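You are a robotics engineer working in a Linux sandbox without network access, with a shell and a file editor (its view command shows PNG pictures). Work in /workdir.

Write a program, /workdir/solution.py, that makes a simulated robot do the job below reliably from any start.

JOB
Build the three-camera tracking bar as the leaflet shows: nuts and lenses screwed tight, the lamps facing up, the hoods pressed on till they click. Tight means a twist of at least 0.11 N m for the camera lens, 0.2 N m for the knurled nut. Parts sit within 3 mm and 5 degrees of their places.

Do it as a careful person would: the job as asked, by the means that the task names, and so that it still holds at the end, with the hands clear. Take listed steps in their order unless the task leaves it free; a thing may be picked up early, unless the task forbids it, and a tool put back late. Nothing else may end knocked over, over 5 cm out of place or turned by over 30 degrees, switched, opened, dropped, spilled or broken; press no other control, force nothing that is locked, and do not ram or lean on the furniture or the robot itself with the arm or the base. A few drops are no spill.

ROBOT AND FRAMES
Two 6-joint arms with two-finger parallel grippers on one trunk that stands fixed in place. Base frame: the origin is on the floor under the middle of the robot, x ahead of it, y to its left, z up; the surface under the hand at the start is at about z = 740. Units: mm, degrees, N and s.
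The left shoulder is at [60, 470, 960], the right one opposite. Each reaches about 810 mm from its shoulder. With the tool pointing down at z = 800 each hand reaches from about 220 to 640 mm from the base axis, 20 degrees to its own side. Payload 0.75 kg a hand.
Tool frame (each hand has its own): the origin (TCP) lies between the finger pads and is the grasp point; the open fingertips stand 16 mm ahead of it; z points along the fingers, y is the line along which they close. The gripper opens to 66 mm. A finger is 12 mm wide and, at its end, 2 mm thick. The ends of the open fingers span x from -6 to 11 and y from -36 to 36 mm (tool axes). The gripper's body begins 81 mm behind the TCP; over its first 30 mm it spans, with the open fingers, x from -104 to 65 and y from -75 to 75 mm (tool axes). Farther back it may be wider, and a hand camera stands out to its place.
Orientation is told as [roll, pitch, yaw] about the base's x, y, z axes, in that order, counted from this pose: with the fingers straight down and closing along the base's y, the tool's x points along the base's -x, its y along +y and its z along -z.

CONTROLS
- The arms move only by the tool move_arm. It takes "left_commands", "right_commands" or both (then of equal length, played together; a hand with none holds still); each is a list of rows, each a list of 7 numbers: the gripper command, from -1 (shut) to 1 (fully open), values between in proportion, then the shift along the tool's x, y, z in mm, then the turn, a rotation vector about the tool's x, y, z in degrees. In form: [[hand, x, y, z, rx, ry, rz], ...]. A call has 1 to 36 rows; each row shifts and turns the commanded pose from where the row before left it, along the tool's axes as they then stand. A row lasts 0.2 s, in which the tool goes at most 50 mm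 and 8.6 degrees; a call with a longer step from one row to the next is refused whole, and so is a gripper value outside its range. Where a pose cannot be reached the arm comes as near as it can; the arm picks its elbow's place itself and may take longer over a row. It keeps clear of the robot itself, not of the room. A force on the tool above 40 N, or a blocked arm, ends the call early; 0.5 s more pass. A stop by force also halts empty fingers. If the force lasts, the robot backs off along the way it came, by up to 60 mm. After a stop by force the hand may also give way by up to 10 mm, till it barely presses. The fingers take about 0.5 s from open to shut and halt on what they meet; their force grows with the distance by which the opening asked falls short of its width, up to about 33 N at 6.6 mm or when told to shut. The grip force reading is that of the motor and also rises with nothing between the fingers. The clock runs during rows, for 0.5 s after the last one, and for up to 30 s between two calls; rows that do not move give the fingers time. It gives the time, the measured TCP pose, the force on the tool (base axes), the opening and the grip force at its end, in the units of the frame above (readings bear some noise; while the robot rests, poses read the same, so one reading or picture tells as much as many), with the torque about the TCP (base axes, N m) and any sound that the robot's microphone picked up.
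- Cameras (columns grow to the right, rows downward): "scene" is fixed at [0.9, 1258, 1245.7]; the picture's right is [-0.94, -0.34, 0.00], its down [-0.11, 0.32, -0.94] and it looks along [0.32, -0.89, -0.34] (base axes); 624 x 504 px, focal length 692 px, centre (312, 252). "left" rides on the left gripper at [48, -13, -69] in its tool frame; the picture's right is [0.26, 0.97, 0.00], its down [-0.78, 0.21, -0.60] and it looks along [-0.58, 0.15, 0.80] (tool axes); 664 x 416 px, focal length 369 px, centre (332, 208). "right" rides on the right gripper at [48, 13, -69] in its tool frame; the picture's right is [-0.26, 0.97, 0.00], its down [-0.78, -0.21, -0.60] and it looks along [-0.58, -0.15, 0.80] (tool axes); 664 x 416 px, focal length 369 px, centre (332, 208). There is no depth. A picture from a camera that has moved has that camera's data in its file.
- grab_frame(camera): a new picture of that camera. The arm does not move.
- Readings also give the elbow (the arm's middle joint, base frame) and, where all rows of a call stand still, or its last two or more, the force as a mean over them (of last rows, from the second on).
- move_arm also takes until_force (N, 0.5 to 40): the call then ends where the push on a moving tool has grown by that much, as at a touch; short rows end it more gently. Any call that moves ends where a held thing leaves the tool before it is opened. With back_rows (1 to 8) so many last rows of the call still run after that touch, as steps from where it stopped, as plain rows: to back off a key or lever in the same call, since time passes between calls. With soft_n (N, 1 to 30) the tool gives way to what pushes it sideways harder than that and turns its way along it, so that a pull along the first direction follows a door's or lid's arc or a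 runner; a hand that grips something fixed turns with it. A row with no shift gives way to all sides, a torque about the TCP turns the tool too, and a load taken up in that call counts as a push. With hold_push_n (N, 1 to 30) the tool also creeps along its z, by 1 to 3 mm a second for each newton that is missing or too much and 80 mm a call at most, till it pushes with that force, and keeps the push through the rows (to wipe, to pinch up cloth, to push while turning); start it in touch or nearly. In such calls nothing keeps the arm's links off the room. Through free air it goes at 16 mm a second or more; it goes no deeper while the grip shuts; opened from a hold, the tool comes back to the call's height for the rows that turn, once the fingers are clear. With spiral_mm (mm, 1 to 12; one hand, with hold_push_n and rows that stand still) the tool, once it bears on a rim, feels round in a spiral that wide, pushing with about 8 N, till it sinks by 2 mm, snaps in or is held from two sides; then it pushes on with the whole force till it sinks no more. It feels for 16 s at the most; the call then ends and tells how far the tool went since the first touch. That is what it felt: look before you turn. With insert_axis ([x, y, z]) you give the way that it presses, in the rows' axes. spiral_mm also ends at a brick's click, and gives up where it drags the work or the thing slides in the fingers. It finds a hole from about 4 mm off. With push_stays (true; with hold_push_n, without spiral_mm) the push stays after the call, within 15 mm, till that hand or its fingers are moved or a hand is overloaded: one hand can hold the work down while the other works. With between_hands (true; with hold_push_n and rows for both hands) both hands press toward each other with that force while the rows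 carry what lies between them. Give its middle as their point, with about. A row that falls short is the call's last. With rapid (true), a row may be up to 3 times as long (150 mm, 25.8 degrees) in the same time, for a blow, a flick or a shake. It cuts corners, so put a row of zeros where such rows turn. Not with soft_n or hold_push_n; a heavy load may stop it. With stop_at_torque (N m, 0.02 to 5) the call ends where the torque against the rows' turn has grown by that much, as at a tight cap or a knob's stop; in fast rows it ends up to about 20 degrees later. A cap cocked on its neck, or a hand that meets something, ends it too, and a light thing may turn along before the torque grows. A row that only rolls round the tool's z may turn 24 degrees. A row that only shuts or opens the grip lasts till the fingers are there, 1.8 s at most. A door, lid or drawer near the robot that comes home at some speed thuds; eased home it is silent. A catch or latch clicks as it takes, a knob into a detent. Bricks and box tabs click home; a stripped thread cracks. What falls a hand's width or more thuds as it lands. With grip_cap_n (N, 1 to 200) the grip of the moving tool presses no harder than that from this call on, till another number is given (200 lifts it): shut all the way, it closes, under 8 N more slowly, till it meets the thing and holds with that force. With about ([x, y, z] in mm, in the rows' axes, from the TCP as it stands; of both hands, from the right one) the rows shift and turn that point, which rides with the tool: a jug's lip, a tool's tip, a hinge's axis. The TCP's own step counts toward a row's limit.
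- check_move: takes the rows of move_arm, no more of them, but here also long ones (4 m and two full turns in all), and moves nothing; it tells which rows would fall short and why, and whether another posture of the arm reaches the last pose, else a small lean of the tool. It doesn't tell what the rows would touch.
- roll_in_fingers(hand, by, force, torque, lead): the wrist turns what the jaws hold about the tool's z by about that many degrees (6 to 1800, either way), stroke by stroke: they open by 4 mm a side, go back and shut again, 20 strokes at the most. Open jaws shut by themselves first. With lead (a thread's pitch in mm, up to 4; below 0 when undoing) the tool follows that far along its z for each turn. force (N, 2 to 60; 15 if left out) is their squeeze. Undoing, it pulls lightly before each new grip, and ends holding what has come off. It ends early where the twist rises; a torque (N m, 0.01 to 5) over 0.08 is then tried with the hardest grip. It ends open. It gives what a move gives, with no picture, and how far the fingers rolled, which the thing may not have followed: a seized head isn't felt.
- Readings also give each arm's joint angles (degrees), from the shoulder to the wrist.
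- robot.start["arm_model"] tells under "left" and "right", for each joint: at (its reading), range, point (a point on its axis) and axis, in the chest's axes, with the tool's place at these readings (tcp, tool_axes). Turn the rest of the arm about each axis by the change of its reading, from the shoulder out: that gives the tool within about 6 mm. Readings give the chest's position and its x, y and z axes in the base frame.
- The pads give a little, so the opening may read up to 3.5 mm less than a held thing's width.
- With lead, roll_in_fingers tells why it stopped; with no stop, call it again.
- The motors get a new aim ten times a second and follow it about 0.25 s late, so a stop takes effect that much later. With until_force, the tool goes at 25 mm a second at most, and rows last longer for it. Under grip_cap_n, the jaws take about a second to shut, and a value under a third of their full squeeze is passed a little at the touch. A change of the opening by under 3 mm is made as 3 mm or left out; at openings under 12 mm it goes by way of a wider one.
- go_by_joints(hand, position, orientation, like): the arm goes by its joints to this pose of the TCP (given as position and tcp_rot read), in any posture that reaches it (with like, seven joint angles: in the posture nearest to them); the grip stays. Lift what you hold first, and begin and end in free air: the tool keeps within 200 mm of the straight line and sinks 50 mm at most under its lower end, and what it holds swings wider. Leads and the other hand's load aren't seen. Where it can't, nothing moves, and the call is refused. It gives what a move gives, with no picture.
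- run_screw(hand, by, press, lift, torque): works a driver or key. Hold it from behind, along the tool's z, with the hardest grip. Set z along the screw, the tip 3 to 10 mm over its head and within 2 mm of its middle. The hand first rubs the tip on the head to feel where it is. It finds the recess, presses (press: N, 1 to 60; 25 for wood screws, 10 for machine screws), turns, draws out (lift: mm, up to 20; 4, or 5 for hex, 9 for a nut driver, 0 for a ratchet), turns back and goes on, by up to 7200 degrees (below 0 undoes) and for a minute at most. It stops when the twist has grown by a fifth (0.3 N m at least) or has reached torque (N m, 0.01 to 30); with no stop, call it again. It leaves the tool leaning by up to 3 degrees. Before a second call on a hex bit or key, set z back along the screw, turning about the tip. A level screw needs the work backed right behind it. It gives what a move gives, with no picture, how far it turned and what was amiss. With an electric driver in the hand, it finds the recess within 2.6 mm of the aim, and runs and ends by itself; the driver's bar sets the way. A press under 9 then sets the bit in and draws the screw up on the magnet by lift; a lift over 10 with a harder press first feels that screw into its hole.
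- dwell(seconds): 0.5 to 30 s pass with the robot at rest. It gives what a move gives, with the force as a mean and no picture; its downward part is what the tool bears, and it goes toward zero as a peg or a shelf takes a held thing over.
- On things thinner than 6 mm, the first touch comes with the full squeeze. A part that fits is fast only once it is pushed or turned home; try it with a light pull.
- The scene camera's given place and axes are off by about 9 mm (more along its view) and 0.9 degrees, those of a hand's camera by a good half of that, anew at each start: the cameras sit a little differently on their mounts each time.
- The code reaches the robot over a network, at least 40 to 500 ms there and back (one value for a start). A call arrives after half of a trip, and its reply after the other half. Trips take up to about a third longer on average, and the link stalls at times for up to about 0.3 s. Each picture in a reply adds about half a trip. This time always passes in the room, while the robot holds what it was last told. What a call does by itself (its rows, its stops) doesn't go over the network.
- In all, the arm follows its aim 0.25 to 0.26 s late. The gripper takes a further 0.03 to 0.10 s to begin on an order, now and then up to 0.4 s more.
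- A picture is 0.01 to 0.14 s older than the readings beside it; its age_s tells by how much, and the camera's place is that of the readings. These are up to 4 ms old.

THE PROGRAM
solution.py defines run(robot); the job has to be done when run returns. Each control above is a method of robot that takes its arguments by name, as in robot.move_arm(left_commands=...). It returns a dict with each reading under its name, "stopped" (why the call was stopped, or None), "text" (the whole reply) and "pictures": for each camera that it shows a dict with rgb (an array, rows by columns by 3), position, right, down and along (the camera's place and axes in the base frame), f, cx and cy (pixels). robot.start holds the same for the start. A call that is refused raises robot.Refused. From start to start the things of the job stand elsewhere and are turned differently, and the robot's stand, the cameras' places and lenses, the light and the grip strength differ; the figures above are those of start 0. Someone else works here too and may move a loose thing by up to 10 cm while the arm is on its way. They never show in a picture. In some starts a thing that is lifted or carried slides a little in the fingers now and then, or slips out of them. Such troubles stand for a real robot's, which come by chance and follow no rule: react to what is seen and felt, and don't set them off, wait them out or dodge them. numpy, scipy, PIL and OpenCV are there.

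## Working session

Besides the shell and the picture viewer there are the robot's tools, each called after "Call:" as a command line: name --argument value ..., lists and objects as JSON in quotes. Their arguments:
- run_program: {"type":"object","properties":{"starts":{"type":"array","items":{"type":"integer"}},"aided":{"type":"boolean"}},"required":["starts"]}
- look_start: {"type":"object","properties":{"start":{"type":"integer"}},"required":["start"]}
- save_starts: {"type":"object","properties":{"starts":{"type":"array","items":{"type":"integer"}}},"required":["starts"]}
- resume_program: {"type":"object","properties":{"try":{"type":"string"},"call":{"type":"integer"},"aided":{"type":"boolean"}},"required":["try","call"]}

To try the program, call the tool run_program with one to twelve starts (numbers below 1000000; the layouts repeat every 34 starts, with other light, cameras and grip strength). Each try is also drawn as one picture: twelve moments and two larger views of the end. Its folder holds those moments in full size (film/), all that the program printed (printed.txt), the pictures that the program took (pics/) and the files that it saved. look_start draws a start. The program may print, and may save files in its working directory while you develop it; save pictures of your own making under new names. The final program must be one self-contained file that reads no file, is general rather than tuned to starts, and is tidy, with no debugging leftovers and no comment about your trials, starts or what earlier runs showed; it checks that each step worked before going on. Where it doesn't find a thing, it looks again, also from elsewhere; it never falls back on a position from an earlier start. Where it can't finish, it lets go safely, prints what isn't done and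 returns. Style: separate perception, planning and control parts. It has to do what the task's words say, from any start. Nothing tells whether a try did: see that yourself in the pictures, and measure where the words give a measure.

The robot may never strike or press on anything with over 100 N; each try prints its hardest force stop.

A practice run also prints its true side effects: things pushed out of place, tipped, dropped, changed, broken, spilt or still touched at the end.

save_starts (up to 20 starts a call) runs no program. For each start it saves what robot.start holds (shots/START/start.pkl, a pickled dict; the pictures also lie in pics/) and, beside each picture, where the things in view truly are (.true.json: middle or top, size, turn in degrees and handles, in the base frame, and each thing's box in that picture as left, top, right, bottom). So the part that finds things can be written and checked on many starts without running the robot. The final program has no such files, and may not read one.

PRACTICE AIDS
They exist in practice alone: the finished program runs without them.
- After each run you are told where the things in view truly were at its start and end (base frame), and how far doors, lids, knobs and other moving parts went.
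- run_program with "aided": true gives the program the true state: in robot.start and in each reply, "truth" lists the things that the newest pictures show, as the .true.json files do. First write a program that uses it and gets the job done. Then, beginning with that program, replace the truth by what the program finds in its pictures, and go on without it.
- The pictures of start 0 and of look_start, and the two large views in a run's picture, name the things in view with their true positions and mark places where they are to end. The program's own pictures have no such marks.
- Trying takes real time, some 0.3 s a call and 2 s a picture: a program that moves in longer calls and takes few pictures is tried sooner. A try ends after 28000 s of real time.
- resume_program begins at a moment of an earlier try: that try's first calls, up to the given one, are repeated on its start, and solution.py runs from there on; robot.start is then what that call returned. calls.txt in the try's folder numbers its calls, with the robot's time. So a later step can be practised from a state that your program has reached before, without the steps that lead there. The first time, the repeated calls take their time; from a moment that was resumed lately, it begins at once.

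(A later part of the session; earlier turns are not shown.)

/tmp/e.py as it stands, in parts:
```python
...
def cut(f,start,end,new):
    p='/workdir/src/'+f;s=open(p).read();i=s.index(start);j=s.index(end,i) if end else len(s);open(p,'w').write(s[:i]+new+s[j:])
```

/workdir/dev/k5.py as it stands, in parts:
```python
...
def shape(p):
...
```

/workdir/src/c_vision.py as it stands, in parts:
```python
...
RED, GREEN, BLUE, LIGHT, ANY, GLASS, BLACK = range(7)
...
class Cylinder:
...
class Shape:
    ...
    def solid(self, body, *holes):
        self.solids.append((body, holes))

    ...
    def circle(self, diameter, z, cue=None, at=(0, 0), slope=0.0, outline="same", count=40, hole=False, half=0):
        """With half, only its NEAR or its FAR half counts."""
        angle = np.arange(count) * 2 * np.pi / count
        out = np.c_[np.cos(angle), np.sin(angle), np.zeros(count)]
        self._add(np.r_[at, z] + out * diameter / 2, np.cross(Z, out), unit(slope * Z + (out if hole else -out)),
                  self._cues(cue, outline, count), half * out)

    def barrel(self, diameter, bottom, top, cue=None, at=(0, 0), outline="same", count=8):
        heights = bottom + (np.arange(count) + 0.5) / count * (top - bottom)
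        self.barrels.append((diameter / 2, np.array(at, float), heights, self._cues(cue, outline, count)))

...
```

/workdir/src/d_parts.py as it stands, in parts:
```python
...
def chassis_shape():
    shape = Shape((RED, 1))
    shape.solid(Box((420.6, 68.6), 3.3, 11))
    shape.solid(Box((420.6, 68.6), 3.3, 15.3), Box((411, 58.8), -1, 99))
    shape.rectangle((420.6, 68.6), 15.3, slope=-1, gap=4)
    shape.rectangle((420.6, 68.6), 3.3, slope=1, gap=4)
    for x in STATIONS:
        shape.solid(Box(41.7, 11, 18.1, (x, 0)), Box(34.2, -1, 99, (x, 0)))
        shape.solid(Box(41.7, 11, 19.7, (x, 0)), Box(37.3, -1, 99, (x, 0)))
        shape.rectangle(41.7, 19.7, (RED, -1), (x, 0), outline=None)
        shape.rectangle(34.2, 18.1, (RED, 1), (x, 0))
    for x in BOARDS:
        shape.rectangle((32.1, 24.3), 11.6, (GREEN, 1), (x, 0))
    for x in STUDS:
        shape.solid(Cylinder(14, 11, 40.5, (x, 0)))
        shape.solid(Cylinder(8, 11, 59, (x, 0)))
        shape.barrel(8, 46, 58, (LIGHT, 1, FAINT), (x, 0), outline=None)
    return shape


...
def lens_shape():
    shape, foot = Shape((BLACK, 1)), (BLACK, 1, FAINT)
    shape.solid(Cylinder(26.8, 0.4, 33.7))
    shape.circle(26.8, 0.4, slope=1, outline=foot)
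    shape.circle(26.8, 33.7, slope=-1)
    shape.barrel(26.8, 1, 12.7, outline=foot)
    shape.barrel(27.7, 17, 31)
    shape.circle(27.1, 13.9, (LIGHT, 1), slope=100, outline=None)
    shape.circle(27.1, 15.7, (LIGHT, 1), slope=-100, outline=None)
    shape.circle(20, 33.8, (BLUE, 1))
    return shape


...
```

```bash
cd /workdir; cat dev/hooks.py dev/lab.py dev/k3.py dev/k4.py dev/k5.py tools/build.py dev/e.py
```

```text
# ---- development hooks (not part of the final program) ----
import pickle as _pk, time as _time, traceback as _tb, os as _os
np.set_printoptions(precision=1,suppress=True,linewidth=220)
class _D: f=None;n=0;t=0;truth=[];pic=0;job=None;reply=None;t0=_time.time()
def say(*a):
    _D.f=_D.f or open('out.txt','w');print(*a,file=_D.f,flush=True)
class _Robot:
    def __init__(s,r): s.r=r;s.start=r.start;s.Refused=r.Refused
    def __getattr__(s,n):
        def f(**k):
            _D.n+=1;r=getattr(s.r,n)(**k);_D.t=r.get('t',_D.t)
            if n=='grab_frame': _D.truth=r.get('truth') or [];_os.makedirs('looks',exist_ok=True);_pk.dump((r['pictures'][k['camera']],_D.truth),open(f'looks/s{_D.n}.pkl','wb'))
            else: _D.reply=r
            h=[l for l in r['text'].split('\n') if l.startswith('heard')]
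            h+=[l[:200] for l in r['text'].split('\n') if 'out of reach' in l]
            if h or r.get('stopped'): say('      !!',_D.n,h,(r.get('stopped') or '')[:100])
            return r
        return f
def _tr(thing):
    k=thing.kind.name.split()[-1];c=[t for t in _D.truth if t['name'].split()[-1]==k]
    if not c or thing.pose is None: return None
    return min(c,key=lambda t:np.linalg.norm(np.array(t['centre'][:2])-thing.middle[:2]))
def _desc(thing):
    if thing.pose is None: return thing.kind.name+' lost'
    t=_tr(thing);s=f"{thing.kind.name.split()[-1]}{'' if thing.fresh else '(stale)'} s{getattr(thing,'support',0):.2f} {thing.middle} y{heading(thing.pose[:3,2 if thing.lying else 0]):.1f} t{thing.tilt:.1f}"
    return s+(f" |T {t['centre']} y{t['yaw']} t{t['tilt']}" if t else '')
def _snap(pic,tag,things):
    _D.pic+=1;im=(255*(pic.colour[...,::-1]*.72).clip(0,1)**.7).astype('uint8').copy();back=inverse(pic.pose)
    for th in things:
        if th.pose is None: continue
        e=Edges(pic,th.shape,back@th.pose,[(s,back@p) for s,p in _D.job.world.in_front(pic,th)])
        for p in e.pixels: cv2.circle(im,tuple(np.round(p*16).astype(int)),8,(0,255,255) if th.fresh else (255,0,255),-1,cv2.LINE_AA,4)
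    cv2.putText(im,f'{_D.n} {tag}',(4,16),0,.55,(255,0,0),2);cv2.imwrite(f'd{_D.n:04d}.jpg',im)
def _wrap(cls,name,before=None,after=None):
    old=getattr(cls,name)
    def new(s,*a,**k):
        if before: before(s,*a,**k)
        r=old(s,*a,**k)
        if after: after(s,r,*a,**k)
        return r
    setattr(cls,name,new)
_notice=World.notice
def _n(w,pic,held=None):
    before=list(w.things);_notice(w,pic,held);_D.last=pic
    for t in before:
        if t not in w.things: say('    - gone',_desc(t))
    for t in w.things:
        if t not in before: say('    + new',_desc(t))
World.notice=_n
_sight=sight
def sight(picture,shape,guess,*a,**k):
    f=_sight(picture,shape,guess,*a,**k);_D.fits.append((f.pose,f.support));return f
_D.fits=[]
_look=Skills.look
def _l(s,arm,*needed):
    _D.fits=[];_D.last=None;_os.makedirs('looks',exist_ok=True);v,s.planner.views=s.planner.views,[]
    with open(f'looks/{_D.n+1}.pkl','wb') as f: _P(f).dump((_D.job,arm,needed))
    s.planner.views=v
    try: _look(s,arm,*needed)
    finally:
        if _D.last is not None:
            for t in s.world.things:
                t.support=next((v for p,v in _D.fits if p is t.pose),0)
            H=s.holder;shown=list(dict.fromkeys([*needed,*([arm.load] if arm.load else [])]))
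            say(f'    look {_D.n} {arm.side[0]}',' ; '.join(map(_desc,shown)))
            b=s.world.bar
            for t in shown:
                if t is not b and b in shown and b.pose is not None:
                    r=inverse(b.pose)@t.pose;T,B=_tr(t),_tr(b);x=''
                    if T and B:
                        d=np.array(T['centre'])-B['centre'];x=f"T {b.pose[:3,:3].T[:2,:2]@d[:2]} {T['foot_top_z'][0]-740}"
                    say('         rel',r[:3,3],f'tilt {angle_between(r[:3,2],Z):.1f} yaw {wrap(heading(r[:3,0]),t.kind.period or 1e-3):.2f}',x,*(['held',H.held[:3,3],f'open {H.opening}'] if H and t is H.load else []))
            _snap(_D.last,_tb.extract_stack()[-2].name,s.world.things)
Skills.look=_l
def _force(a): return np.array(_D.reply[a.side+'_ft_force'])
_wrap(Skills,'make',lambda s,m:say(f'  MOVE {m.grasp.arm.side} {m.grasp.thing.kind.name} {m.grasp.thing.middle} lean {m.grasp.lean} twist {m.grasp.twist} yaw {heading(m.grasp.planned[:3,1])-90:.0f} ->',('slot',m.slot.x) if m.slot else 'drag' if m.drags else 'down',m.grasp.thing.at(m.tool@m.grasp.held).middle,f'yaw {heading(m.tool[:3,1])-90:.0f}'))
_wrap(Skills,'take',after=lambda s,r,g:say('    taken open',g.arm.opening,'off',step_of(inverse(g.tool())@g.arm.pose)[:3],'F',_force(g.arm)))
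_wrap(Skills,'fasten',lambda s,p,slot:say('  FASTEN',p.kind.name,slot.x))
def _h(a):
    b=_D.job.world.bar
    return (inverse(b.pose)@a.pose@(a.held if a.load else np.eye(4)))[:3,3] if b.pose is not None else ''
_wrap(Arm,'press',lambda a,f:setattr(_D,'h',_h(a)),lambda a,r,f:say(f'      press {f}',_D.h,'->',_h(a),'F',_force(a)))
_wrap(Arm,'wiggle',after=lambda a,r,g,f,rad,l:say(f'      wiggle {rad} ->',_h(a),'F',_force(a)))
def _sk(a,*x): _D.tr=[_h(a)]
_wrap(Arm,'sink',_sk,lambda a,r,g,st,f:(say(f'      sink {r}',*_D.tr,'F',_force(a)),setattr(_D,'tr',None)))
_D.tr=None
_wrap(Arm,'ease_to',after=lambda a,*x:_D.tr is not None and _D.tr.append(_h(a)))
_J=open('joints.txt','w')
def _send(a,r,steps,aim,**k):
    st=[f.name for f in _tb.extract_stack() if f.name not in('new','_send','send','play','follow','run','_run','build','<module>','_l')][-3:]
    _J.write(f"{_D.n} {a.side[0]} {'.'.join(st):32s} n{len(steps)} q {np.array2string(np.degrees(a.joints),precision=2)} lead {np.array2string(np.degrees(aim-a.joints),precision=2)} p {a.pose[:3,3]} F {_force(a)} o {a.opening}\n");_J.flush()
_wrap(Arm,'send',after=_send)
_wrap(Arm,'settle',lambda a,*x,**k:setattr(_D,'n0',_D.n),lambda a,r,g,*x,**k:say(f'      settle {_D.n-_D.n0} calls',a.pose[:3,3]-g[:3,3]))
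def _r(a,r,angle,*x,**k):
    if angle>0: say(f'      stroke {a.roll:.0f} stop {r} twist {a.twist:.2f}',_h(a),'F',_force(a),a.opening)
    elif angle>-STROKE: _D.tw.append((round(float(a.twist),2),a.opening))
_D.tw=[]
_wrap(Arm,'roll_to',after=_r)
_wrap(Skills,'tighten',lambda *a:setattr(_D,'tw',[]),lambda s,r,a,slot,fr:say(f'      tighten {r:.2f} idle',np.array2string(fr,precision=2),'net',[round(x[0]-y,2) for x,y in zip(_D.tw,fr.tolist())],[x[1] for x in _D.tw],_h(a)))
_wrap(Arm,'close',lambda a,*x:setattr(_D,'h',_h(a)),lambda a,r,*x:x and say('      close',_D.h,'->',_h(a),a.opening))
_SHARED={k.name:k for k in (CHASSIS,COVER,*SMALL_KINDS)};_SHARED.update({k.name+'.s':k.shape for k in list(_SHARED.values())})
class _P(_pk.Pickler):
    def persistent_id(s,o):
        if isinstance(o,_Robot): return 'robot'
        if isinstance(o,type) and globals().get(o.__name__) is o and o.__module__==Job.__module__: return 'class '+o.__name__
        return next((k for k,v in _SHARED.items() if v is o),None) if isinstance(o,(Kind,Shape)) else None
def _adv(job,slots):
    say(f'== call {_D.n} t {_D.t:.0f} real {_time.time()-_D.t0:.0f} step {slots[0].kind.name} x{len(slots)} missing',[k.name for k in job.world.missing()])
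    _os.makedirs('state',exist_ok=True)
    with open(f'state/{_D.n}.pkl','wb') as f: _P(f).dump(job)
    if _D.n>GUARD[2] or _time.time()-_D.t0>GUARD[3] or _os.path.exists('/workdir/STOP') or slots[0].kind.name==GUARD[4]: raise _Abort
_wrap(Job,'advance',_adv)
class _Abort(BaseException): pass
_D.sb=0;_D.row=0
def _rec(j):
    say('  SETBACK',_tb.format_exc().strip().split('\n')[-1][:200]);_D.sb+=1;_D.row+=1
    if _D.sb>=GUARD[0] or _D.row>=GUARD[1]: raise _Abort
_wrap(Job,'recover',_rec)
_wrap(Job,'record',lambda *a:setattr(_D,'row',0))
def _cal(j,r):
    for a in j.rig.arms: say('cal',a.side,len(a.calibration.finger_fits),[(f.count,round(f.support,2),p) for _,f,p in a.calibration.sightings],np.degrees(a.calibration.offsets),a.calibration.values[6:9])
_wrap(Job,'calibrate',after=_cal)
_run=run
def run(robot):
    robot=_Robot(robot)
    try:
        if RESUME:
            class U(_pk.Unpickler):
                def persistent_load(s,k): return robot if k=='robot' else globals()[k[6:]] if k.startswith('class ') else _SHARED[k]
            job=U(open(f'/workdir/runs/{RESUME[0]}/state/{RESUME[1]}.pkl','rb')).load();_D.job=job;_D.n=int(RESUME[1])
            for a,b in zip(sum(job.steps,[]),sum(leaflet(),[])): a.__dict__.update(b.__dict__)
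            Job.__init__=lambda s,r:setattr(s,'__dict__',job.__dict__);Job.calibrate=lambda s:None
        else: _wrap(Job,'__init__',after=lambda j,r,x:setattr(_D,'job',j))
        _run(robot)
    except _Abort: say('ABORT');print('dev abort')
    except BaseException:
        say(_tb.format_exc());raise
    finally: say(f'END calls {_D.n} t {_D.t:.0f} real {_time.time()-_D.t0:.0f}')
"offline access to saved job states"
import sys,pickle,json,glob,os,time;sys.path.insert(0,'/workdir/src')
from j_job import *
import j_job
from PIL import Image
np.set_printoptions(precision=1,suppress=True,linewidth=220)
SH={k.name:k for k in (CHASSIS,COVER,*SMALL_KINDS)};SH.update({k.name+'.s':k.shape for k in list(SH.values())})
class U(pickle.Unpickler):
    def persistent_load(s,k): return None if k=='robot' else getattr(j_job,k[6:]) if k.startswith('class ') else SH[k]
def state(run,n,d='state'): return U(open(f'/workdir/runs/{run}/{d}/{n}.pkl','rb')).load()
def shot(path):
    s=json.load(open(path+'.json'));s['rgb']=np.array(Image.open(path+'.png').convert('RGB'));return s
def picture(arm,s):
    arm.joints=arm.chain.nearest(camera_pose(s)@inverse(arm.calibration.given_mount),arm.posture(camera_pose(s)@inverse(arm.calibration.given_mount)))
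    return Picture(s,arm.pose@arm.calibration.mount,finger_hulls(arm.pose,arm.opening))
def overlay(s,pic,items,name,k=2,crop=None):
    im=cv2.resize(s['rgb'][...,::-1],None,fx=k,fy=k,interpolation=cv2.INTER_CUBIC);back=inverse(pic.pose)
    for shape,pose,hid in items:
        e=Edges(pic,shape,back@pose,[(a,back@b) for a,b in hid])
        if not len(e.pixels): continue
        o,c=e.match(3)
        for p,ok in zip(e.pixels,(abs(o)<1.3)&(c>.3)): cv2.circle(im,tuple(np.round(((p+.5)*k-.5)*16).astype(int)),20,(0,255,255) if ok else (255,0,255),-1,cv2.LINE_AA,4)
    if crop: im=im[crop[1]*k:crop[3]*k,crop[0]*k:crop[2]*k]
    cv2.imwrite(name,im)
def looked(run,n):
    "job, arm, needed, shot, picture of a logged look (state from just before it)"
    job,arm,needed=state(run,n,'looks');s,truth=pickle.load(open(f'/workdir/runs/{run}/looks/s{n}.pkl','rb'))
    class R:
        def grab_frame(_,camera): return {'pictures':{camera:s}}
    job.rig.robot=R();job.truth=truth
    return job,arm,needed,s
def rebuilt(job):
    "the bar's composite shape anew, after the shapes have changed"
    w=job.world;w.bar.shape=chassis_shape();w.__dict__.setdefault('open_slots',[]);[s.__dict__.setdefault('begun',False) for s in sum(job.steps,[])]
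    for slot in w.fitted: w.bar.shape.include(slot.kind.shape,np.array([slot.x,0,slot.seat]))
    return job
def replay(run,n):
    job,arm,needed,s=looked(run,n);rebuilt(job);fits=[]
    import f_world,i_skills,e_finding
    def spy(*a,**k):
        f=e_finding.sight(*a,**k);fits.append(f);return f
    f_world.sight=i_skills.sight=spy;err=None
    try: job.skills.look(arm,*needed)
    except Setback as e: err=str(e)
    for t in job.world.things: t.fit=next((f for f in fits if f.pose is t.pose),None)
    return job,arm,needed,s,err,fits
def truth_of(job,t):
    c=[x for x in job.truth if x['name'].split()[-1]==t.kind.name.split()[-1]]
    return min(c,key=lambda x:np.linalg.norm(np.array(x['centre'][:2])-t.middle[:2])) if c else None
def looks(run,pattern=''):
    import re
    return [int(n) for n,rest in re.findall(r'look (\d+) \w (.*)',open(f'/workdir/runs/{run}/out.txt').read()) if re.search(pattern,rest)]
from lab import *
import re
pat=sys.argv[1];runs=sys.argv[2:]
rows=[]
for run in runs:
    for n in looks(run,pat):
        job,arm,needed,s,err,fits=replay(run,n)
        if not needed: continue
        part=needed[-1];bar=job.world.bar;T=truth_of(job,part);B=truth_of(job,bar)
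        held=job.skills.holder is not None
        if err or part.fit is None and not held: print(run,n,'ERR',err,[round(f.support,2) for f in fits][:12]);continue
        f=next((f for f in fits if f.pose is part.pose),None)
        if T is None or B is None or f is None: continue
        d=(part.middle-bar.pose[:3,3])-(np.array(T['centre'])-[*B['centre'][:2],740])
        e=bar.pose[:3,:3].T@d
        rows.append((held,f.support,*e,part.tilt-T['tilt'],bar.fit.support if bar.fit else 0,bar.pose[2,3]-740))
        if f.support<.75 or abs(e).max()>2.5: print(run,n,'held' if held else '',np.array(rows[-1][1:]).round(2).tolist())
r=np.array(rows)
for h in (0,1):
    q=r[r[:,0]==h][:,1:]
    if len(q): print('held',h,len(q),'mean',q.mean(0).round(2).tolist(),'sd',q.std(0).round(2).tolist(),'min support',q[:,0].min().round(2))
from lab import *
ims=[]
for a in sys.argv[1:]:
    run,n=a.split(':');job,arm,needed,s,err,fits=replay(run,int(n))
    part=needed[-1] if needed else arm.load;pic=Picture(s,arm.pose@arm.calibration.mount,finger_hulls(arm.pose,arm.opening))
    c=pic.pixels_of(part.middle).round().astype(int);x=max(0,c[0]-80);y=max(0,c[1]-90)
    s=dict(s,rgb=(255*(pic.colour*1.1).clip(0,1)**.7).astype('uint8'))
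    overlay(s,pic,[(part.shape,part.pose,job.world.in_front(pic,part))],'/tmp/o.png',4,(x,y,x+160,y+180));ims.append(cv2.imread('/tmp/o.png'))
cv2.imwrite('/workdir/view/m.png',np.hstack(ims))
from lab import *
data=[]
for run in [f'033_start{s}' for s in (0,3,12,22,7,17)]:
    for n in looks(run,r'lens s')[::2]:
        job,arm,needed,s,err,fits=replay(run,n)
        part=needed[-1] if needed else arm.load
        if part is None or part.kind is not LENS or err: continue
        pic=Picture(s,arm.pose@arm.calibration.mount,finger_hulls(arm.pose,arm.opening))
        data.append((pic,part.pose,job.world.in_front(pic,part),part.lying,part is arm.load,part.pose[2,3]>770))
print(len(data))
def shape(p):
    sh, foot = Shape((BLACK, 1)), (BLACK, 1, FAINT)
    sh.solid(Cylinder(p['d'], p['z0'], p['z1']))
    sh.circle(p['d'], p['z0'], slope=1, outline=foot)
    sh.circle(p['dt'], p['z1'], slope=-1)
    sh.barrel(p['d'], 1, 12.7, outline=foot)
    sh.barrel(p['rib'], 17, 31)
    sh.circle(p['db'], p['b0'], (LIGHT, 1), slope=100, outline=None)
    sh.circle(p['db'], p['b1'], (LIGHT, 1), slope=-100, outline=None)
    sh.circle(p['dg'], p['zg'], (BLUE, 1))
    return sh
def score(p,show=False):
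    sh=shape(p);r=[]
    for pic,pose,hid,ly,held,up in data:
        f=sight(pic,sh,pose,spread((3,3,2),(2,2,2) if held else (.4,.4,4)),hidden_by=hid,reaches=(5,3,3))
        e=Edges(pic,sh,inverse(pic.pose)@f.pose,[(a,inverse(pic.pose)@b) for a,b in hid]);o,c=e.match(3)
        r.append((f.support,(np.exp(-(o/1.0)**2)*(2*c).clip(0,1)).mean(),ly,held,up))
    r=np.array(r)
    if show:
        for nm,m in (('lying',r[:,2]>0),('held',r[:,3]>0),('bar',(r[:,3]==0)&(r[:,4]>0)),('table',(r[:,2]+r[:,3]+r[:,4])==0)): print(nm,m.sum(),r[m,:2].mean(0).round(3).tolist(),r[m,0].min().round(2))
    return r[:,1].mean()
p=dict(d=26.8,dt=26.8,z0=.4,z1=33.7,rib=27.7,db=27.1,b0=13.9,b1=15.7,dg=20,zg=33.8)
score(p,1);p.update(dg=20.9,zg=34.3)
best=score(p,1)
for st in (.4,.2):
    for k in p:
        for d in (st,-st):
            ok=False
            while True:
                q=dict(p);q[k]+=d;s=score(q)
                if s>best: best,p,ok=s,q,True
                else: break
            if ok: break
    print({k:round(v,1) for k,v in p.items()},best,flush=True)
score(p,1)
"python tools/build.py [dev [RUN CALL]] -> solution.py"
import glob,os,re,sys
HEAD=open('/workdir/src/head.txt').read()
parts=[]
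for f in sorted(glob.glob('/workdir/src/[a-z]_*.py')):
    lines=[l for l in open(f).read().split('\n') if not re.match(r'(from \S+ import|import) ',l)]
    parts.append('\n'.join(lines).strip('\n'))
text=HEAD+'\n\n'+'\n\n\n'.join(parts)+'\n'
if len(sys.argv)>1:
    text+='\n\nRESUME=%r\nGUARD=%s\n'%(sys.argv[2:] or None,os.environ.get('G',"(9,4,2200,4500,'')"))+open('/workdir/dev/hooks.py').read()
open('/workdir/solution.py','w').write(text);compile(text,'solution.py','exec');print(text.count('\n'),'lines')
import re
def sub(f,a,b,n=1):
    p='/workdir/src/'+f;s=open(p).read();assert s.count(a)>=1,(f,a[:60]);assert n!=1 or s.count(a)==1,(f,a[:60],s.count(a));open(p,'w').write(s.replace(a,b))
def cut(f,start,end,new):
    p='/workdir/src/'+f;s=open(p).read();i=s.index(start);j=s.index(end,i) if end else len(s);open(p,'w').write(s[:i]+new+s[j:])
```

```bash
cd /workdir/dev; python - <<'E'
from e import *
cut('d_parts.py','    shape.solid(Cylinder(26.8, 0.4, 33.7))','    return shape','''    shape.solid(Cylinder(27.2, 0.4, 33.9))
    shape.circle(27.2, 0.4, slope=1, outline=foot)
    shape.circle(26.4, 33.9, slope=-1)
    shape.barrel(27.2, 1, 12.7, outline=foot)
    shape.barrel(28.3, 17, 31)
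    shape.circle(27.7, 13.9, (LIGHT, 1), slope=100, outline=None)
    shape.circle(27.7, 15.5, (LIGHT, 1), slope=-100, outline=None)
    shape.circle(20.9, 34.3, (BLUE, 1))
''')
E
time python k3.py 'chassis.*; lens' 033_start0 033_start3 033_start12 033_start22 033_start7; cat y4.py
```

```text
held 0 38 mean [0.85, -0.17, -0.04, -0.04, 0.23, 0.96, 0.02] sd [0.04, 0.67, 0.82, 0.87, 0.07, 0.03, 0.8] min support 0.77
held 1 31 mean [0.93, -0.14, 0.37, 0.17, 0.21, 0.97, -0.19] sd [0.03, 0.46, 0.96, 0.61, 0.96, 0.03, 0.63] min support 0.85
from sv import *
from f_world import *
ims=[]
for run in RUNS:
    pics,T,d=load(run);P0=shifted_truth(run);w=World();t0=time.time();hist=[]
    for i,p in enumerate(pics()):
        before=set(w.things);w.notice(p);hist.append(len(w.things))
        for x in set(w.things)^before:
            m=x.middle if x.pose is not None else np.zeros(3);k=x.kind.name.split()[-1];e=min(np.linalg.norm(m[:2]-(P[:2,3]+(17*P[:2,2] if k=='lens' else 0))) for t,P in zip(T,P0) if kindof(t)==k)
            if e>15 or x in before:
                print('  ',i,'gone' if x in before else 'new',k,m,round(e))
                if x.pose is not None:
                    im=canvas(p,2);draw(im,p,x.shape,inverse(p.pose)@x.pose,2);u,v=(2*p.pixels_of(m)).astype(int).clip(0,(1327,831));ims.append(np.pad(im,((100,100),(100,100),(0,0)))[v:v+200,u:u+200].copy());cv2.putText(ims[-1],f'{run[9:]} {i} {k}',(3,15),0,.5,(0,0,255))
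    print(run,round(time.time()-t0),'s',hist,[k.name for k in w.missing()])
    errs=[]
    for x in w.things:
        k=x.kind.name.split()[-1];P=min([P for t,P in zip(T,P0) if kindof(t)==k],key=lambda P:np.linalg.norm(P[:3,3]-x.pose[:3,3]))
        a=angle_between(P[:3,2],x.pose[:3,2]) if not x.kind.period else abs(wrap(heading(P[:3,0])-heading(x.pose[:3,0]),x.kind.period))
        errs.append(f'{k[:3]}{np.linalg.norm(P[:3,3]-x.pose[:3,3]):.0f}/{a:.0f}')
    print('    ',*errs)
if ims: montage(ims,7,1,'/workdir/view/m.png')
real	0m39.950s
user	0m39.428s
sys	0m0.534s
```

```bash
cd /workdir; grep -n "SETBACK\|!!" runs/033_start*/out.txt | grep -v "snap" | cut -c1-210 | grep -v "torque" | head -70
```

```text
runs/033_start0/out.txt:31:  SETBACK <run_path>.Setback: the camera is not seen where it should be
runs/033_start0/out.txt:256:  SETBACK <run_path>.Setback: the lens is not seen where it should be
runs/033_start0/out.txt:278:  SETBACK <run_path>.Setback: the lens is not seen where it should be
runs/033_start0/out.txt:288:  SETBACK <run_path>.Setback: the lens is not seen where it should be
runs/033_start0/out.txt:296:  SETBACK <run_path>.Setback: the lens is not seen where it should be
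runs/033_start12/out.txt:268:  SETBACK <run_path>.Setback: the lens is not seen where it should be
runs/033_start12/out.txt:345:  SETBACK <run_path>.Setback: the lens is not seen where it should be
runs/033_start12/out.txt:355:  SETBACK <run_path>.Setback: the lens is not seen where it should be
runs/033_start12/out.txt:362:  SETBACK <run_path>.Setback: the lens is not seen where it should be
runs/033_start12/out.txt:369:  SETBACK <run_path>.Setback: the lens is not seen where it should be
runs/033_start17/out.txt:48:  SETBACK <run_path>.Setback: the camera is not seen where it should be
runs/033_start17/out.txt:274:  SETBACK <run_path>.Setback: the lens is not seen where it should be
runs/033_start17/out.txt:329:  SETBACK <run_path>.Setback: the lens is not seen where it should be
runs/033_start17/out.txt:1102:  SETBACK <run_path>.Stuck: too many tries
runs/033_start22/out.txt:317:  SETBACK <run_path>.Setback: the lens is not seen where it should be
runs/033_start22/out.txt:347:  SETBACK <run_path>.Setback: the lens is not seen where it should be
runs/033_start22/out.txt:357:  SETBACK <run_path>.Setback: the lens is not seen where it should be
runs/033_start22/out.txt:419:  SETBACK <run_path>.Setback: the lens is not seen where it should be
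runs/033_start22/out.txt:454:  SETBACK <run_path>.Setback: the lens is not home
runs/033_start22/out.txt:474:      !! 789 [] stopped in row 1 (right hand): the force on the tool passed its limit at 40 N (the readings are from
runs/033_start22/out.txt:475:  SETBACK <run_path>.Setback: stopped in row 1 (right hand): the force on the tool passed its limit at 40 N (the readings are from after the stop); the commanded pose is now the mea
runs/033_start22/out.txt:541:  SETBACK <run_path>.Setback: the lamp ring does not go in
runs/033_start3/out.txt:37:  SETBACK <run_path>.Setback: the lens is not seen where it should be
runs/033_start3/out.txt:284:  SETBACK <run_path>.Setback: the lens is not seen where it should be
runs/033_start7/out.txt:289:  SETBACK <run_path>.Setback: the lens is not seen where it should be
runs/033_start7/out.txt:299:  SETBACK <run_path>.Setback: the lens is not seen where it should be
runs/033_start7/out.txt:309:  SETBACK <run_path>.Setback: the lens is not seen where it should be
runs/033_start7/out.txt:319:  SETBACK <run_path>.Setback: the lens is not seen where it should be
```

```bash
cd /workdir/dev; time python y4.py 2>&1 | cut -c1-200 | tail -40; cd ..; sed -n 440,545p runs/033_start22/out.txt | cut -c1-260
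```

```text
Traceback (most recent call last):
  File "/workdir/dev/y4.py", line 1, in <module>
    from sv import *
  File "/workdir/dev/sv.py", line 1, in <module>
    from exp import *
  File "/workdir/dev/exp.py", line 2, in <module>
    from g_arm import *
ModuleNotFoundError: No module named 'g_arm'
      close [157.9   2.7  68. ] -> [158.    1.6  68.5] 26.7
      press 3 [158.    1.6  68.5] -> [158.1   1.7  68.5] F [-4.9  5.7  3.5]
      stroke 159 stop False twist 0.17 [159.    0.7  67.5] F [ 3.1 -3.3  3.9] 26.7
      settle 3 calls [0.1 0.6 0.8]
      close [158.4   2.1  69.7] -> [157.7   1.3  69.6] 26.9
      press 3 [157.7   1.3  69.6] -> [157.7   1.2  69.5] F [-0.7  2.6  6.8]
      !! 718 [] stopped in row 10 (left hand): the torque grew by the amount asked; the commanded pose is now the me
      stroke -15 stop True twist -0.27 [159.4   1.3  68.5] F [-1.7  1.8  0.2] 26.9
      settle 3 calls [ 0.5 -0.2 -0.8]
      close [159.6   2.9  68.1] -> [159.8   2.5  68.3] 26.6
      press 3 [159.8   2.5  68.3] -> [160.2   2.1  68.1] F [ 1.5 -1.5  6.4]
      tighten 0.20 idle [0.07 0.13 0.13 0.09 0.11 0.11 0.08 0.08 0.08] net [0.28, 0.33] [26.6, 26.6] [161.5   1.8  67.6]
    look 743 l chassis s0.89 [423.8 -55.8 747. ] y90.4 t0.7 |T [427.0, -50.0, 770.0] y-90.0 t0 ; lens s0.77 [423.6 101.6 799.6] y89.1 t0.2 |T [426.0, 110.0, 798.0] y120.0 t0
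         rel [157.   -0.5  44.5] tilt 0.6 yaw 0.00 T [160.   -0.1] 41.0
  SETBACK <run_path>.Setback: the lens is not home
== call 743 t 1811 real 2513 step lens x1 missing []
  FASTEN lens 160.0
    look 745 l chassis s0.95 [425.7 -55.2 748.1] y90.0 t0.3 |T [427.0, -50.0, 770.0] y-90.0 t0 ; lens s0.67 [424.4 104.7 798.1] y90.3 t0.2 |T [426.0, 110.0, 798.0] y120.0 t0
         rel [159.7   1.3  41.4] tilt 0.4 yaw -0.00 T [160.    0.9] 41.0
      settle 3 calls [ 0.8 -1.4 -0.5]
      close [156.3   1.5  68.8] -> [155.8   1.1  69.3] 26.7
      press 3 [155.8   1.1  69.3] -> [155.9   1.   69.2] F [-1.2  0.4  7. ]
      !! 754 [] stopped in row 3 (left hand): the torque grew by the amount asked; the commanded pose is now the mea
      stroke -147 stop True twist -0.25 [153.9   0.7  69. ] F [ 1.6 -2.5  0.2] 25.8
      settle 3 calls [-0.   1.1 -1.2]
      close [160.4   3.5  68.1] -> [160.6   3.2  68.3] 26.6
      press 3 [160.6   3.2  68.3] -> [160.7   2.8  67.9] F [-0.1  0.5  7.8]
      tighten 0.35 idle [0.08 0.12 0.09 0.11 0.09 0.08 0.08 0.11 0.07] net [0.22, 0.31, 0.52] [26.6, 26.4, 26.6] [162.1   2.   67.4]
    look 780 l chassis s0.88 [423.5 -55.4 747.1] y90.5 t0.8 |T [427.0, -50.0, 770.0] y-90.0 t0 ; lens s0.67 [422.6 102.1 798.5] y90.2 t0.2 |T [425.0, 110.0, 798.0] y120.0 t0
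         rel [157.2   0.   43.3] tilt 0.6 yaw 0.00 T [160.    0.7] 41.0
== call 780 t 1881 real 2599 step lamp ring x3 missing []
  MOVE right lamp ring [ 528.8 -291.5  742.5] lean 0 twist 0 yaw 19 -> down [308.  -20.  744.8] yaw 60
    look 783 r ring s0.92 [ 528.1 -290.9  743.4] y19.5 t0.1 |T [531.0, -286.0, 745.0] y-92.0 t0
      settle 4 calls [-2.3 -0.9 -2.4]
      !! 789 [] stopped in row 1 (right hand): the force on the tool passed its limit at 40 N (the readings are from
  SETBACK <run_path>.Setback: stopped in row 1 (right hand): the force on the tool passed its limit at 40 N (the readings are from after the stop); the commanded pose is now the measured one
== call 792 t 1911 real 2627 step lamp ring x3 missing []
  MOVE right lamp ring [ 528.1 -290.9  743.4] lean 0 twist 0 yaw 34 -> down [308.  -20.  744.8] yaw 60
    look 794 r ring s0.92 [ 530.1 -289.5  743.3] y19.5 t0.1 |T [533.0, -285.0, 745.0] y-92.0 t0
      settle 4 calls [-2.4  0.4 -1.9]
    taken open 41.3 off [-6.2 -0.   1.4] F [-9.8 -3.   4.1]
    look 803 r ring s0.87 [313.4 -21.6 771.9] y44.5 t2.4 |T [315.0, -17.0, 771.0] y-67.0 t2
      press 3 [ 34.9 113.   -0.1] -> [ 34.8 113.1  -0.5] F [-3.4 -4.9 10.2]
    look 809 r ring s0.87 [310.8 -20.  744.8] y43.9 t0.1 |T [312.0, -16.0, 745.0] y-68.0 t0
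== call 809 t 1950 real 2675 step lamp ring x3 missing []
  MOVE left lamp ring [310.8 -20.  744.8] lean 0 twist 0 yaw -61 -> ('slot', 160.0) [423.2 105.7 790.5] yaw 0
    look 812 l ring s0.92 [310.4 -21.2 744.3] y43.9 t0.1 |T [312.0, -16.0, 745.0] y-68.0 t0
      settle 4 calls [ 0.5  0.6 -2.5]
    taken open 41.3 off [-4.1  2.2  2. ] F [-2.   6.5 11.9]
    look 821 l chassis s0.93 [423.7 -55.  747.9] y89.9 t0.4 |T [427.0, -50.0, 770.0] y-90.0 t0 ; ring s0.85 [418.8 106.6 841.3] y103.8 t3.7 |T [421.0, 112.0, 841.0] y-8.0 t1
         rel [161.7   4.8  96.1] tilt 4.0 yaw -0.00 T [162.    6.2] 95.0 held [ 5.4  0.  16.3] open 41.1
      settle 3 calls [ 0.4  0.7 -2.2]
    look 825 l chassis s0.94 [424.1 -54.6 747.6] y90.0 t0.3 |T [427.0, -50.0, 770.0] y-90.0 t0 ; ring s0.82 [423.1 105.9 825.6] y103.7 t0.6 |T [425.0, 111.0, 825.0] y-8.0 t2
         rel [160.7   0.7  80.5] tilt 0.9 yaw 0.00 T [161.    2.1] 79.0 held [ 5.6 -0.  16. ] open 41.1
      sink True [160.7   0.7  80.5] [159.4  -0.2  78.5] [161.3  -0.4  75.2] [160.2   0.3  72.4] [160.3   0.1  69.9] F [-1.3  0.8  2.4]
      sink False [160.3   0.1  69.9] [160.6   0.3  59.8] [160.6   0.7  48. ] [159.8  -0.3  48. ] [159.6  -0.5  48. ] F [-3.   3.5  7.4]
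      wiggle 1.5 -> [159.9  -0.1  47.8] F [ 4.3 -4.7  8.9]
      sink False [159.9  -0.1  47.8] F [ 4.3 -4.7  8.9]
      wiggle 2.5 -> [160.7   0.   47.8] F [-3.3  3.8  6.7]
      sink False [160.7   0.   47.8] [160.7  -0.1  47.7] F [-1.2  1.  10.1]
    look 837 l chassis s0.93 [424.3 -54.8 747.4] y90.1 t0.2 |T [427.0, -50.0, 770.0] y-90.0 t0 ; ring s0.88 [423.2 106.  792.7] y104.1 t1.3 |T [425.0, 112.0, 793.0] y-7.0 t3
         rel [160.8   0.8  48.1] tilt 1.5 yaw -0.00 T [162.    1.8] 46.0 held [ 5.9 -0.2 16.1] open 41.1
    look 840 l chassis s0.93 [423.7 -55.1 748. ] y90.0 t0.4 |T [427.0, -50.0, 770.0] y-90.0 t0 ; ring s0.82 [422.2 107.  830.6] y103.8 t0.3 |T [424.0, 113.0, 830.0] y-8.0 t3
         rel [162.    1.2  85.6] tilt 0.6 yaw -0.00 T [163.    3.1] 84.0 held [ 5.6 -0.1 16. ] open 41.1
      settle 2 calls [ 0.1 -0.   0.4]
    look 843 l chassis s0.95 [423.7 -55.1 748.2] y89.9 t0.4 |T [427.0, -50.0, 770.0] y-90.0 t0 ; ring s0.83 [423.3 104.9 827.2] y104.1 t0.5 |T [425.0, 111.0, 827.0] y-7.0 t3
         rel [159.8   0.2  82.2] tilt 0.3 yaw -0.00 T [161.    2.3] 80.0 held [ 5.6 -0.1 16.1] open 41.1
      sink True [159.8   0.2  82.2] [158.6  -1.2  80.6] [159.5  -0.3  76.1] [159.2  -0.3  72.9] [159.1  -0.6  69.8] F [ 0.5 -0.8  2.6]
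      sink False [159.1  -0.6  69.8] [159.1  -0.5  60.7] [159.7  -0.   49.7] [159.   -0.6  48.5] [159.   -0.6  48.5] F [-3.2  3.3  9.2]
      wiggle 1.5 -> [159.3  -0.3  48.5] F [-1.4  1.9  8.4]
      sink False [159.3  -0.3  48.5] [159.3  -0.2  48.5] F [-5.6  5.7  8.7]
      wiggle 2.5 -> [158.9  -0.8  48.5] F [ 0.2 -0.6  8.6]
      sink False [158.9  -0.8  48.5] [158.8  -0.7  48.5] [158.7  -0.8  48.6] F [-5.5  5.6 10. ]
    look 857 l chassis s0.92 [425.3 -55.  746.1] y90.3 t0.7 |T [427.0, -50.0, 770.0] y-90.0 t0 ; ring s0.87 [424.  103.5 793.6] y103.7 t1.8 |T [426.0, 109.0, 793.0] y-8.0 t3
         rel [159.    0.3  48.6] tilt 2.2 yaw 0.00 T [159.    0.1] 46.0 held [ 6.1 -0.2 15.9] open 41.1
    look 860 l chassis s0.96 [424.5 -55.  747.2] y90.2 t0.5 |T [427.0, -50.0, 770.0] y-90.0 t0 ; ring s0.82 [424.5 103.1 830.7] y103.2 t0.5 |T [426.0, 109.0, 831.0] y-9.0 t3
         rel [158.4  -1.   85.7] tilt 0.8 yaw 0.00 T [159.    0.6] 84.0 held [ 5.6 -0.1 16.1] open 41.1
      settle 1 calls [0.2 0.4 0.8]
    look 862 l chassis s0.97 [424.4 -54.9 747.2] y90.1 t0.4 |T [427.0, -50.0, 770.0] y-90.0 t0 ; ring s0.82 [423.2 105.2 828. ] y103.6 t0.5 |T [425.0, 111.0, 828.0] y-8.0 t3
         rel [160.4   0.5  83. ] tilt 0.5 yaw -0.00 T [161.    1.8] 81.0 held [ 5.6 -0.1 16. ] open 41.1
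      sink True [160.4   0.5  83. ] [159.1  -0.6  83.3] [161.3  -0.1  80.1] [161.2  -0.3  77.3] [160.7  -0.4  75.2] [161.    0.6  71.5] F [ 1.3 -2.   3.5]
      sink False [161.    0.6  71.5] F [ 1.3 -2.   3.5]
      wiggle 1.5 -> [161.8   1.5  68.1] F [-0.2 -0.1  1.5]
      sink False [161.8   1.5  68.1] [160.9   1.   64.2] [160.8   0.8  55.6] [160.8   0.6  51.6] [160.9   0.6  48.5] F [ 1.  -0.8  5. ]
      wiggle 2.5 -> [160.6   0.1  48.4] F [-1.   2.7  5. ]
      sink False [160.6   0.1  48.4] [160.7   0.1  48.4] F [-3.4  4.   8. ]
    look 875 l chassis s0.92 [424.7 -54.8 747.1] y90.2 t0.4 |T [427.0, -50.0, 770.0] y-90.0 t0 ; ring s0.84 [423.2 105.6 793.2] y104.1 t0.4 |T [425.0, 111.0, 793.0] y-8.0 t4
         rel [160.4   0.8  48.4] tilt 0.9 yaw 0.00 T [161.    1.5] 46.0 held [ 5.9 -0.2 16.3] open 41.1
    look 878 l chassis s0.98 [424.1 -55.1 748. ] y90.0 t0.4 |T [427.0, -50.0, 770.0] y-90.0 t0 ; ring s0.81 [423.8 106.4 832.4] y104.6 t0.8 |T [426.0, 112.0, 832.0] y-7.0 t4
         rel [161.3  -0.5  87.5] tilt 0.5 yaw 0.00 T [162.    0.9] 85.0 held [ 5.6 -0.2 16. ] open 41.1
      settle 5 calls [ 0.4 -0.6  0. ]
    look 884 l chassis s0.98 [423.7 -55.1 748. ] y90.0 t0.4 |T [427.0, -50.0, 770.0] y-90.0 t0 ; ring s0.81 [423.4 104.6 827. ] y104.0 t0.1 |T [426.0, 110.0, 827.0] y-8.0 t3
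         rel [159.6  -0.1  82. ] tilt 0.4 yaw -0.00 T [160.    1.1] 80.0 held [ 5.6 -0.1 16.1] open 41.1
      sink True [159.6  -0.1  82. ] [159.6  -0.8  80.3] [161.    0.3  76.7] [160.6   0.1  73.5] [160.6   0.   70.5] F [-4.6  3.   2.2]
      sink False [160.6   0.   70.5] [161.    0.5  60.6] [160.3  -0.   50.8] [160.5   0.2  48.4] [160.3  -0.6  48.4] F [-4.8  4.5  9. ]
      wiggle 1.5 -> [160.3  -0.7  48.4] F [-0.3  1.5  7.4]
      sink False [160.3  -0.7  48.4] [160.3  -0.7  48.4] F [-5.4  6.1  7.6]
      wiggle 2.5 -> [160.   -0.2  48.2] F [-2.3  2.1  6.6]
      sink False [160.   -0.2  48.2] [159.9  -0.1  48.4] [159.9  -0.2  48.4] F [-2.3  2.4  9.9]
    look 898 l chassis s0.94 [424.9 -54.9 747.6] y90.1 t0.9 |T [427.0, -50.0, 770.0] y-90.0 t0 ; ring s0.86 [423.4 104.5 793.7] y103.7 t3.4 |T [426.0, 110.0, 793.0] y-8.0 t2
         rel [159.6   1.   48.6] tilt 4.3 yaw -0.00 T [160.    0.8] 47.0 held [ 6.1 -0.3 16. ] open 41.1
  SETBACK <run_path>.Setback: the lamp ring does not go in
== call 901 t 2158 real 3073 step lamp ring x3 missing []
    look 903 l ring s0.94 [317.  -20.7 775.6] y42.7 t1.8 |T [319.0, -16.0, 776.0] y-76.0 t2
      press 3 [ 36.  110.9   0.6] -> [ 35.8 111.5   0.5] F [-3.9  6.   7.1]
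    look 909 l ring s0.90 [313.  -22.6 744.4] y44.2 t0.1 |T [315.0, -17.0, 745.0] y-76.0 t0
real	0m0.458s
user	0m0.630s
sys	0m0.031s
```

```bash
cd /workdir/dev; for k in ring hood nut camera; do echo $k; python k3.py "chassis.*; $k" 033_start3 033_start22 2>&1 | tail -8; done; cat sv.py; head -30 exp.py; cat dv.py
```

```text
ring
033_start22 991 held [0.69, 0.05, 0.2, 1.59, -0.77, 0.99, -0.31]
033_start22 993 held [0.69, 0.63, -0.14, 0.58, -2.82, 0.98, -0.26]
033_start22 1009 held [0.71, 0.43, 0.34, 0.58, -2.72, 0.96, -0.31]
033_start22 1012 held [0.75, 0.61, -0.26, 0.46, -1.94, 0.94, -0.28]
033_start22 1016 held [0.69, -0.02, 0.34, 1.08, -1.73, 0.98, -0.37]
033_start22 1029 held [0.73, 0.96, -0.09, 0.39, 4.31, 0.96, 0.18]
held 0 6 mean [0.84, -0.08, 0.08, 1.37, 0.07, 0.97, -0.09] sd [0.06, 0.63, 0.89, 1.05, 0.05, 0.02, 0.49] min support 0.77
held 1 39 mean [0.81, 0.03, -0.37, 0.38, -0.48, 0.97, -0.15] sd [0.07, 0.56, 0.72, 0.7, 1.97, 0.02, 0.58] min support 0.69
hood
033_start3 986 held [0.73, 0.51, -2.07, 0.93, -0.31, 0.91, 0.19]
033_start22 1091 held [0.73, -0.44, 0.97, 0.53, 0.94, 0.87, -0.52]
033_start22 1127 held [0.71, -0.51, -0.59, 0.61, 0.41, 0.91, -0.0]
held 0 18 mean [0.91, 0.18, 0.08, 1.13, 0.45, 0.89, 0.03] sd [0.05, 0.69, 0.64, 0.48, 0.16, 0.03, 0.49] min support 0.82
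held 1 18 mean [0.86, 0.09, -0.13, 0.53, -0.29, 0.91, 0.12] sd [0.08, 0.68, 0.79, 0.52, 0.67, 0.04, 0.51] min support 0.71
nut
033_start3 201  [0.93, 3.18, -0.45, 0.9, 0.13, 1.0, -0.32]
held 0 13 mean [0.92, 0.21, -0.01, 0.91, 0.07, 0.98, -0.13] sd [0.03, 0.95, 0.77, 0.98, 0.05, 0.02, 0.4] min support 0.87
held 1 16 mean [0.96, 0.14, 0.05, 0.51, 0.15, 0.99, -0.05] sd [0.03, 0.51, 0.8, 0.62, 1.77, 0.01, 0.37] min support 0.89
camera
held 0 6 mean [0.98, 0.14, 0.22, 1.07, 0.11, 0.89, 0.67] sd [0.02, 0.19, 0.63, 0.53, 0.06, 0.04, 0.31] min support 0.94
held 1 18 mean [0.98, 0.18, -0.04, -0.38, 0.14, 0.89, 0.66] sd [0.01, 0.31, 0.7, 0.65, 0.5, 0.05, 0.41] min support 0.96
from exp import *
import glob
def load(run):
    d=pickle.load(open(f'/workdir/runs/{run}/survey.pkl','rb'));st=d['start'];cals={};T={}
    for side,(v,m,tc) in zip(('left','right'),d['cal']):
        c=Calibration(Chain(st['arm_model'][side],frame(np.transpose(st['chest axes']),st['chest position'])),m);c.set(v);cals[side]=(c,np.median(tc,axis=0))
    for x in d['data']:
        for t in x[4]: T[(t['name'],tuple(t['centre']))]=t
    def pics():
        for side,q,op,shot,tr in d['data']:
            c,tc=cals[side];p=Picture(shot,c.tool(q)@c.mount,finger_hulls(c.tool(q),op));p.side=side;yield p
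    return pics,[t for t in T.values() if kindof(t) in SH],d
RUNS=sorted(r.split('/')[-2] for r in glob.glob('/workdir/runs/*/survey.pkl'))

def shifted_truth(run):
    "truth poses moved by the common offset of this run's calibration"
    pics,T,d=load(run);ch=[t for t in T if kindof(t)=='chassis'][0];out=[]
    for i,p in enumerate(pics()):
        if i>=d['n']: break
        f=find_chassis(p)
        if f and f.count>250: out.append(along(p.pose@f.pose))
    P=np.mean(out,0);C=along(truepose(ch));D=on_table(*P[:2,3],heading(P[:3,0]))@inverse(C)
    return [D@truepose(t) for t in T]
from dv import *
from g_arm import *
SH={'chassis':CHASSIS.shape,'cover':cover_shape(),'camera':camera_shape(),'nut':nut_shape(),'lens':lens_shape(),'ring':tube_shape(GREEN,42.6,29.9,9.5),'hood':tube_shape(RED,54.6,47.2,34.4)}
def kindof(t): return t['name'].split()[-1]
def view_pose(arm,target,dist,yaw,lean):
    R=hand_axes(yaw,lean);d=R@unit([-.33,.08*arm.sign,.94]);return frame(R,target-dist*d-R@arm.calibration.mount[:3,3])
def go(a,T,clear=870):
    q=a.posture(T);assert q is not None,T
    P=a.pose;path=[]
    if P[2,3]<clear-5: path=a.line(moved(P,(clear-P[2,3])*Z))
    U=moved(T,max(0,clear-T[2,3])*Z);qu=a.joints_for(U,q)
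    path+=a.arc(path[-1] if path else a.joints,qu)
    if T[2,3]<clear: path+=[a.joints_for(between(U,T,p),q) for p in eased(rows_between(U,T,25))]
    a.follow(path);a.arrive()
def park(a): go(a,frame(hand_axes(0),(330,a.sign*430,940)))
def setup(robot):
    rig=Rig(robot);rig.first=robot.start.get('truth');park(rig.right)
    for a in rig.arms:
        c=a.calibration;centre=np.array([490,0,750.])
        for off,dist,yaw,lean in[(60,380,-10,5),(90,230,-45,0),(130,200,15,0),(60,260,-20,18),(120,260,-20,-15)]:
            T=view_pose(a,centre+a.sign*off*Y,dist,a.sign*yaw,lean)
            if a.chain.stretch(T)>585 or a.posture(T) is None: continue
            go(a,T);pic=a.look()
            if len(c.finger_fits)<2:
                f=find_fingers(pic,c.given_mount,a.opening)
                if f: c.finger_fits.append(f);calibrate([c]);pic.free=~finger_mask(pic,c.mount,a.opening)
            f=find_chassis(pic);say(a.side,f and (round(f.support,2),f.count))
            if f and f.count>250: c.sightings.append((a.joints,f,0));calibrate([c]);rig.chassis=a.pose@c.mount@f.pose;centre=rig.chassis[:3,3]+10*Z
        park(a)
    r=calibrate([a.calibration for a in rig.arms]);say('cal rms',r.std(),[np.degrees(a.calibration.offsets) for a in rig.arms])
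import sys; sys.path[:0]=['/workdir/src','/workdir/dev','/workdir/tools']
from b_kinematics import *
from d_parts import *
import pickle,time
from montage import montage
np.set_printoptions(precision=2,suppress=True,linewidth=200)
def canvas(pic,s=1,gamma=.7): return cv2.resize((255*(pic.colour[...,::-1]*.72).clip(0,1)**gamma).astype('uint8'),None,fx=s,fy=s,interpolation=cv2.INTER_CUBIC)
def draw(im,pic,shape,pose,s=1,col=(255,255,0),hidden_by=()):
    e=Edges(pic,shape,pose,hidden_by)
    for p in e.pixels: cv2.circle(im,tuple(np.round(((p+.5)*s-.5)*16).astype(int)),12,col,-1,cv2.LINE_AA,4)
def truepose(t):
    R=turn_about(Z,t['yaw'])
    if t['tilt']==90: R=R@turn_about(Y,90); return frame(R,np.array(t['centre'])-17*R[:,2])
    return frame(R,[*t['centre'][:2],t['foot_top_z'][0]])
def reading(r,h): return frame(orientation(*r[h+'_tcp_rot']),r[h+'_position'])
def rawshots(run):
    log=pickle.load(open(run+'/log.pkl','rb'));out=[];last=None
    for n,k,r in log:
        if n in('start','move_arm','dwell','roll_in_fingers','go_by_joints'): last=r
        if n=='grab_frame': out.append((k['camera'],r['pictures'][k['camera']],last,r.get('truth')))
    return log,out
def plain(shot): return Picture(shot,table_colour(shot['rgb']),camera_pose(shot))
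class Rec:
    def __init__(s,robot): s.r=robot;s.start=robot.start;s.Refused=robot.Refused;s.log=[('start',{},robot.start)];s.truth=robot.start.get('truth');s.t=0;s.rig=None
    def __getattr__(s,n):
        def f(**k):
            r=getattr(s.r,n)(**k);s.log.append((n,k,r));s.t=r.get('t',s.t)
            if r.get('truth'): s.truth=r['truth']
            if s.rig and 't' in r: s.log.append(('aims',{},(r['t'],[(a.aim.copy(),a.grip) for a in s.rig.arms])))
            return r
        return f
    def note(s,*a): s.log.append(('note',{},a))
    def save(s): pickle.dump(s.log,open('log.pkl','wb'))
_f=None
def say(*a):
    global _f
    _f=_f or open('out.txt','w');print(*a,file=_f,flush=True)
```

```bash
cd /workdir/dev; python k4.py 033_start22:991 033_start22:837 033_start22:812 033_start22:1127; python -c "
import cv2;im=cv2.imread('/workdir/view/m.png');print(im.shape);cv2.imwrite('/workdir/view/m.png',cv2.resize(im,None,fx=.7,fy=.7,interpolation=cv2.INTER_AREA))"
```

```text
(720, 2560, 3)
```

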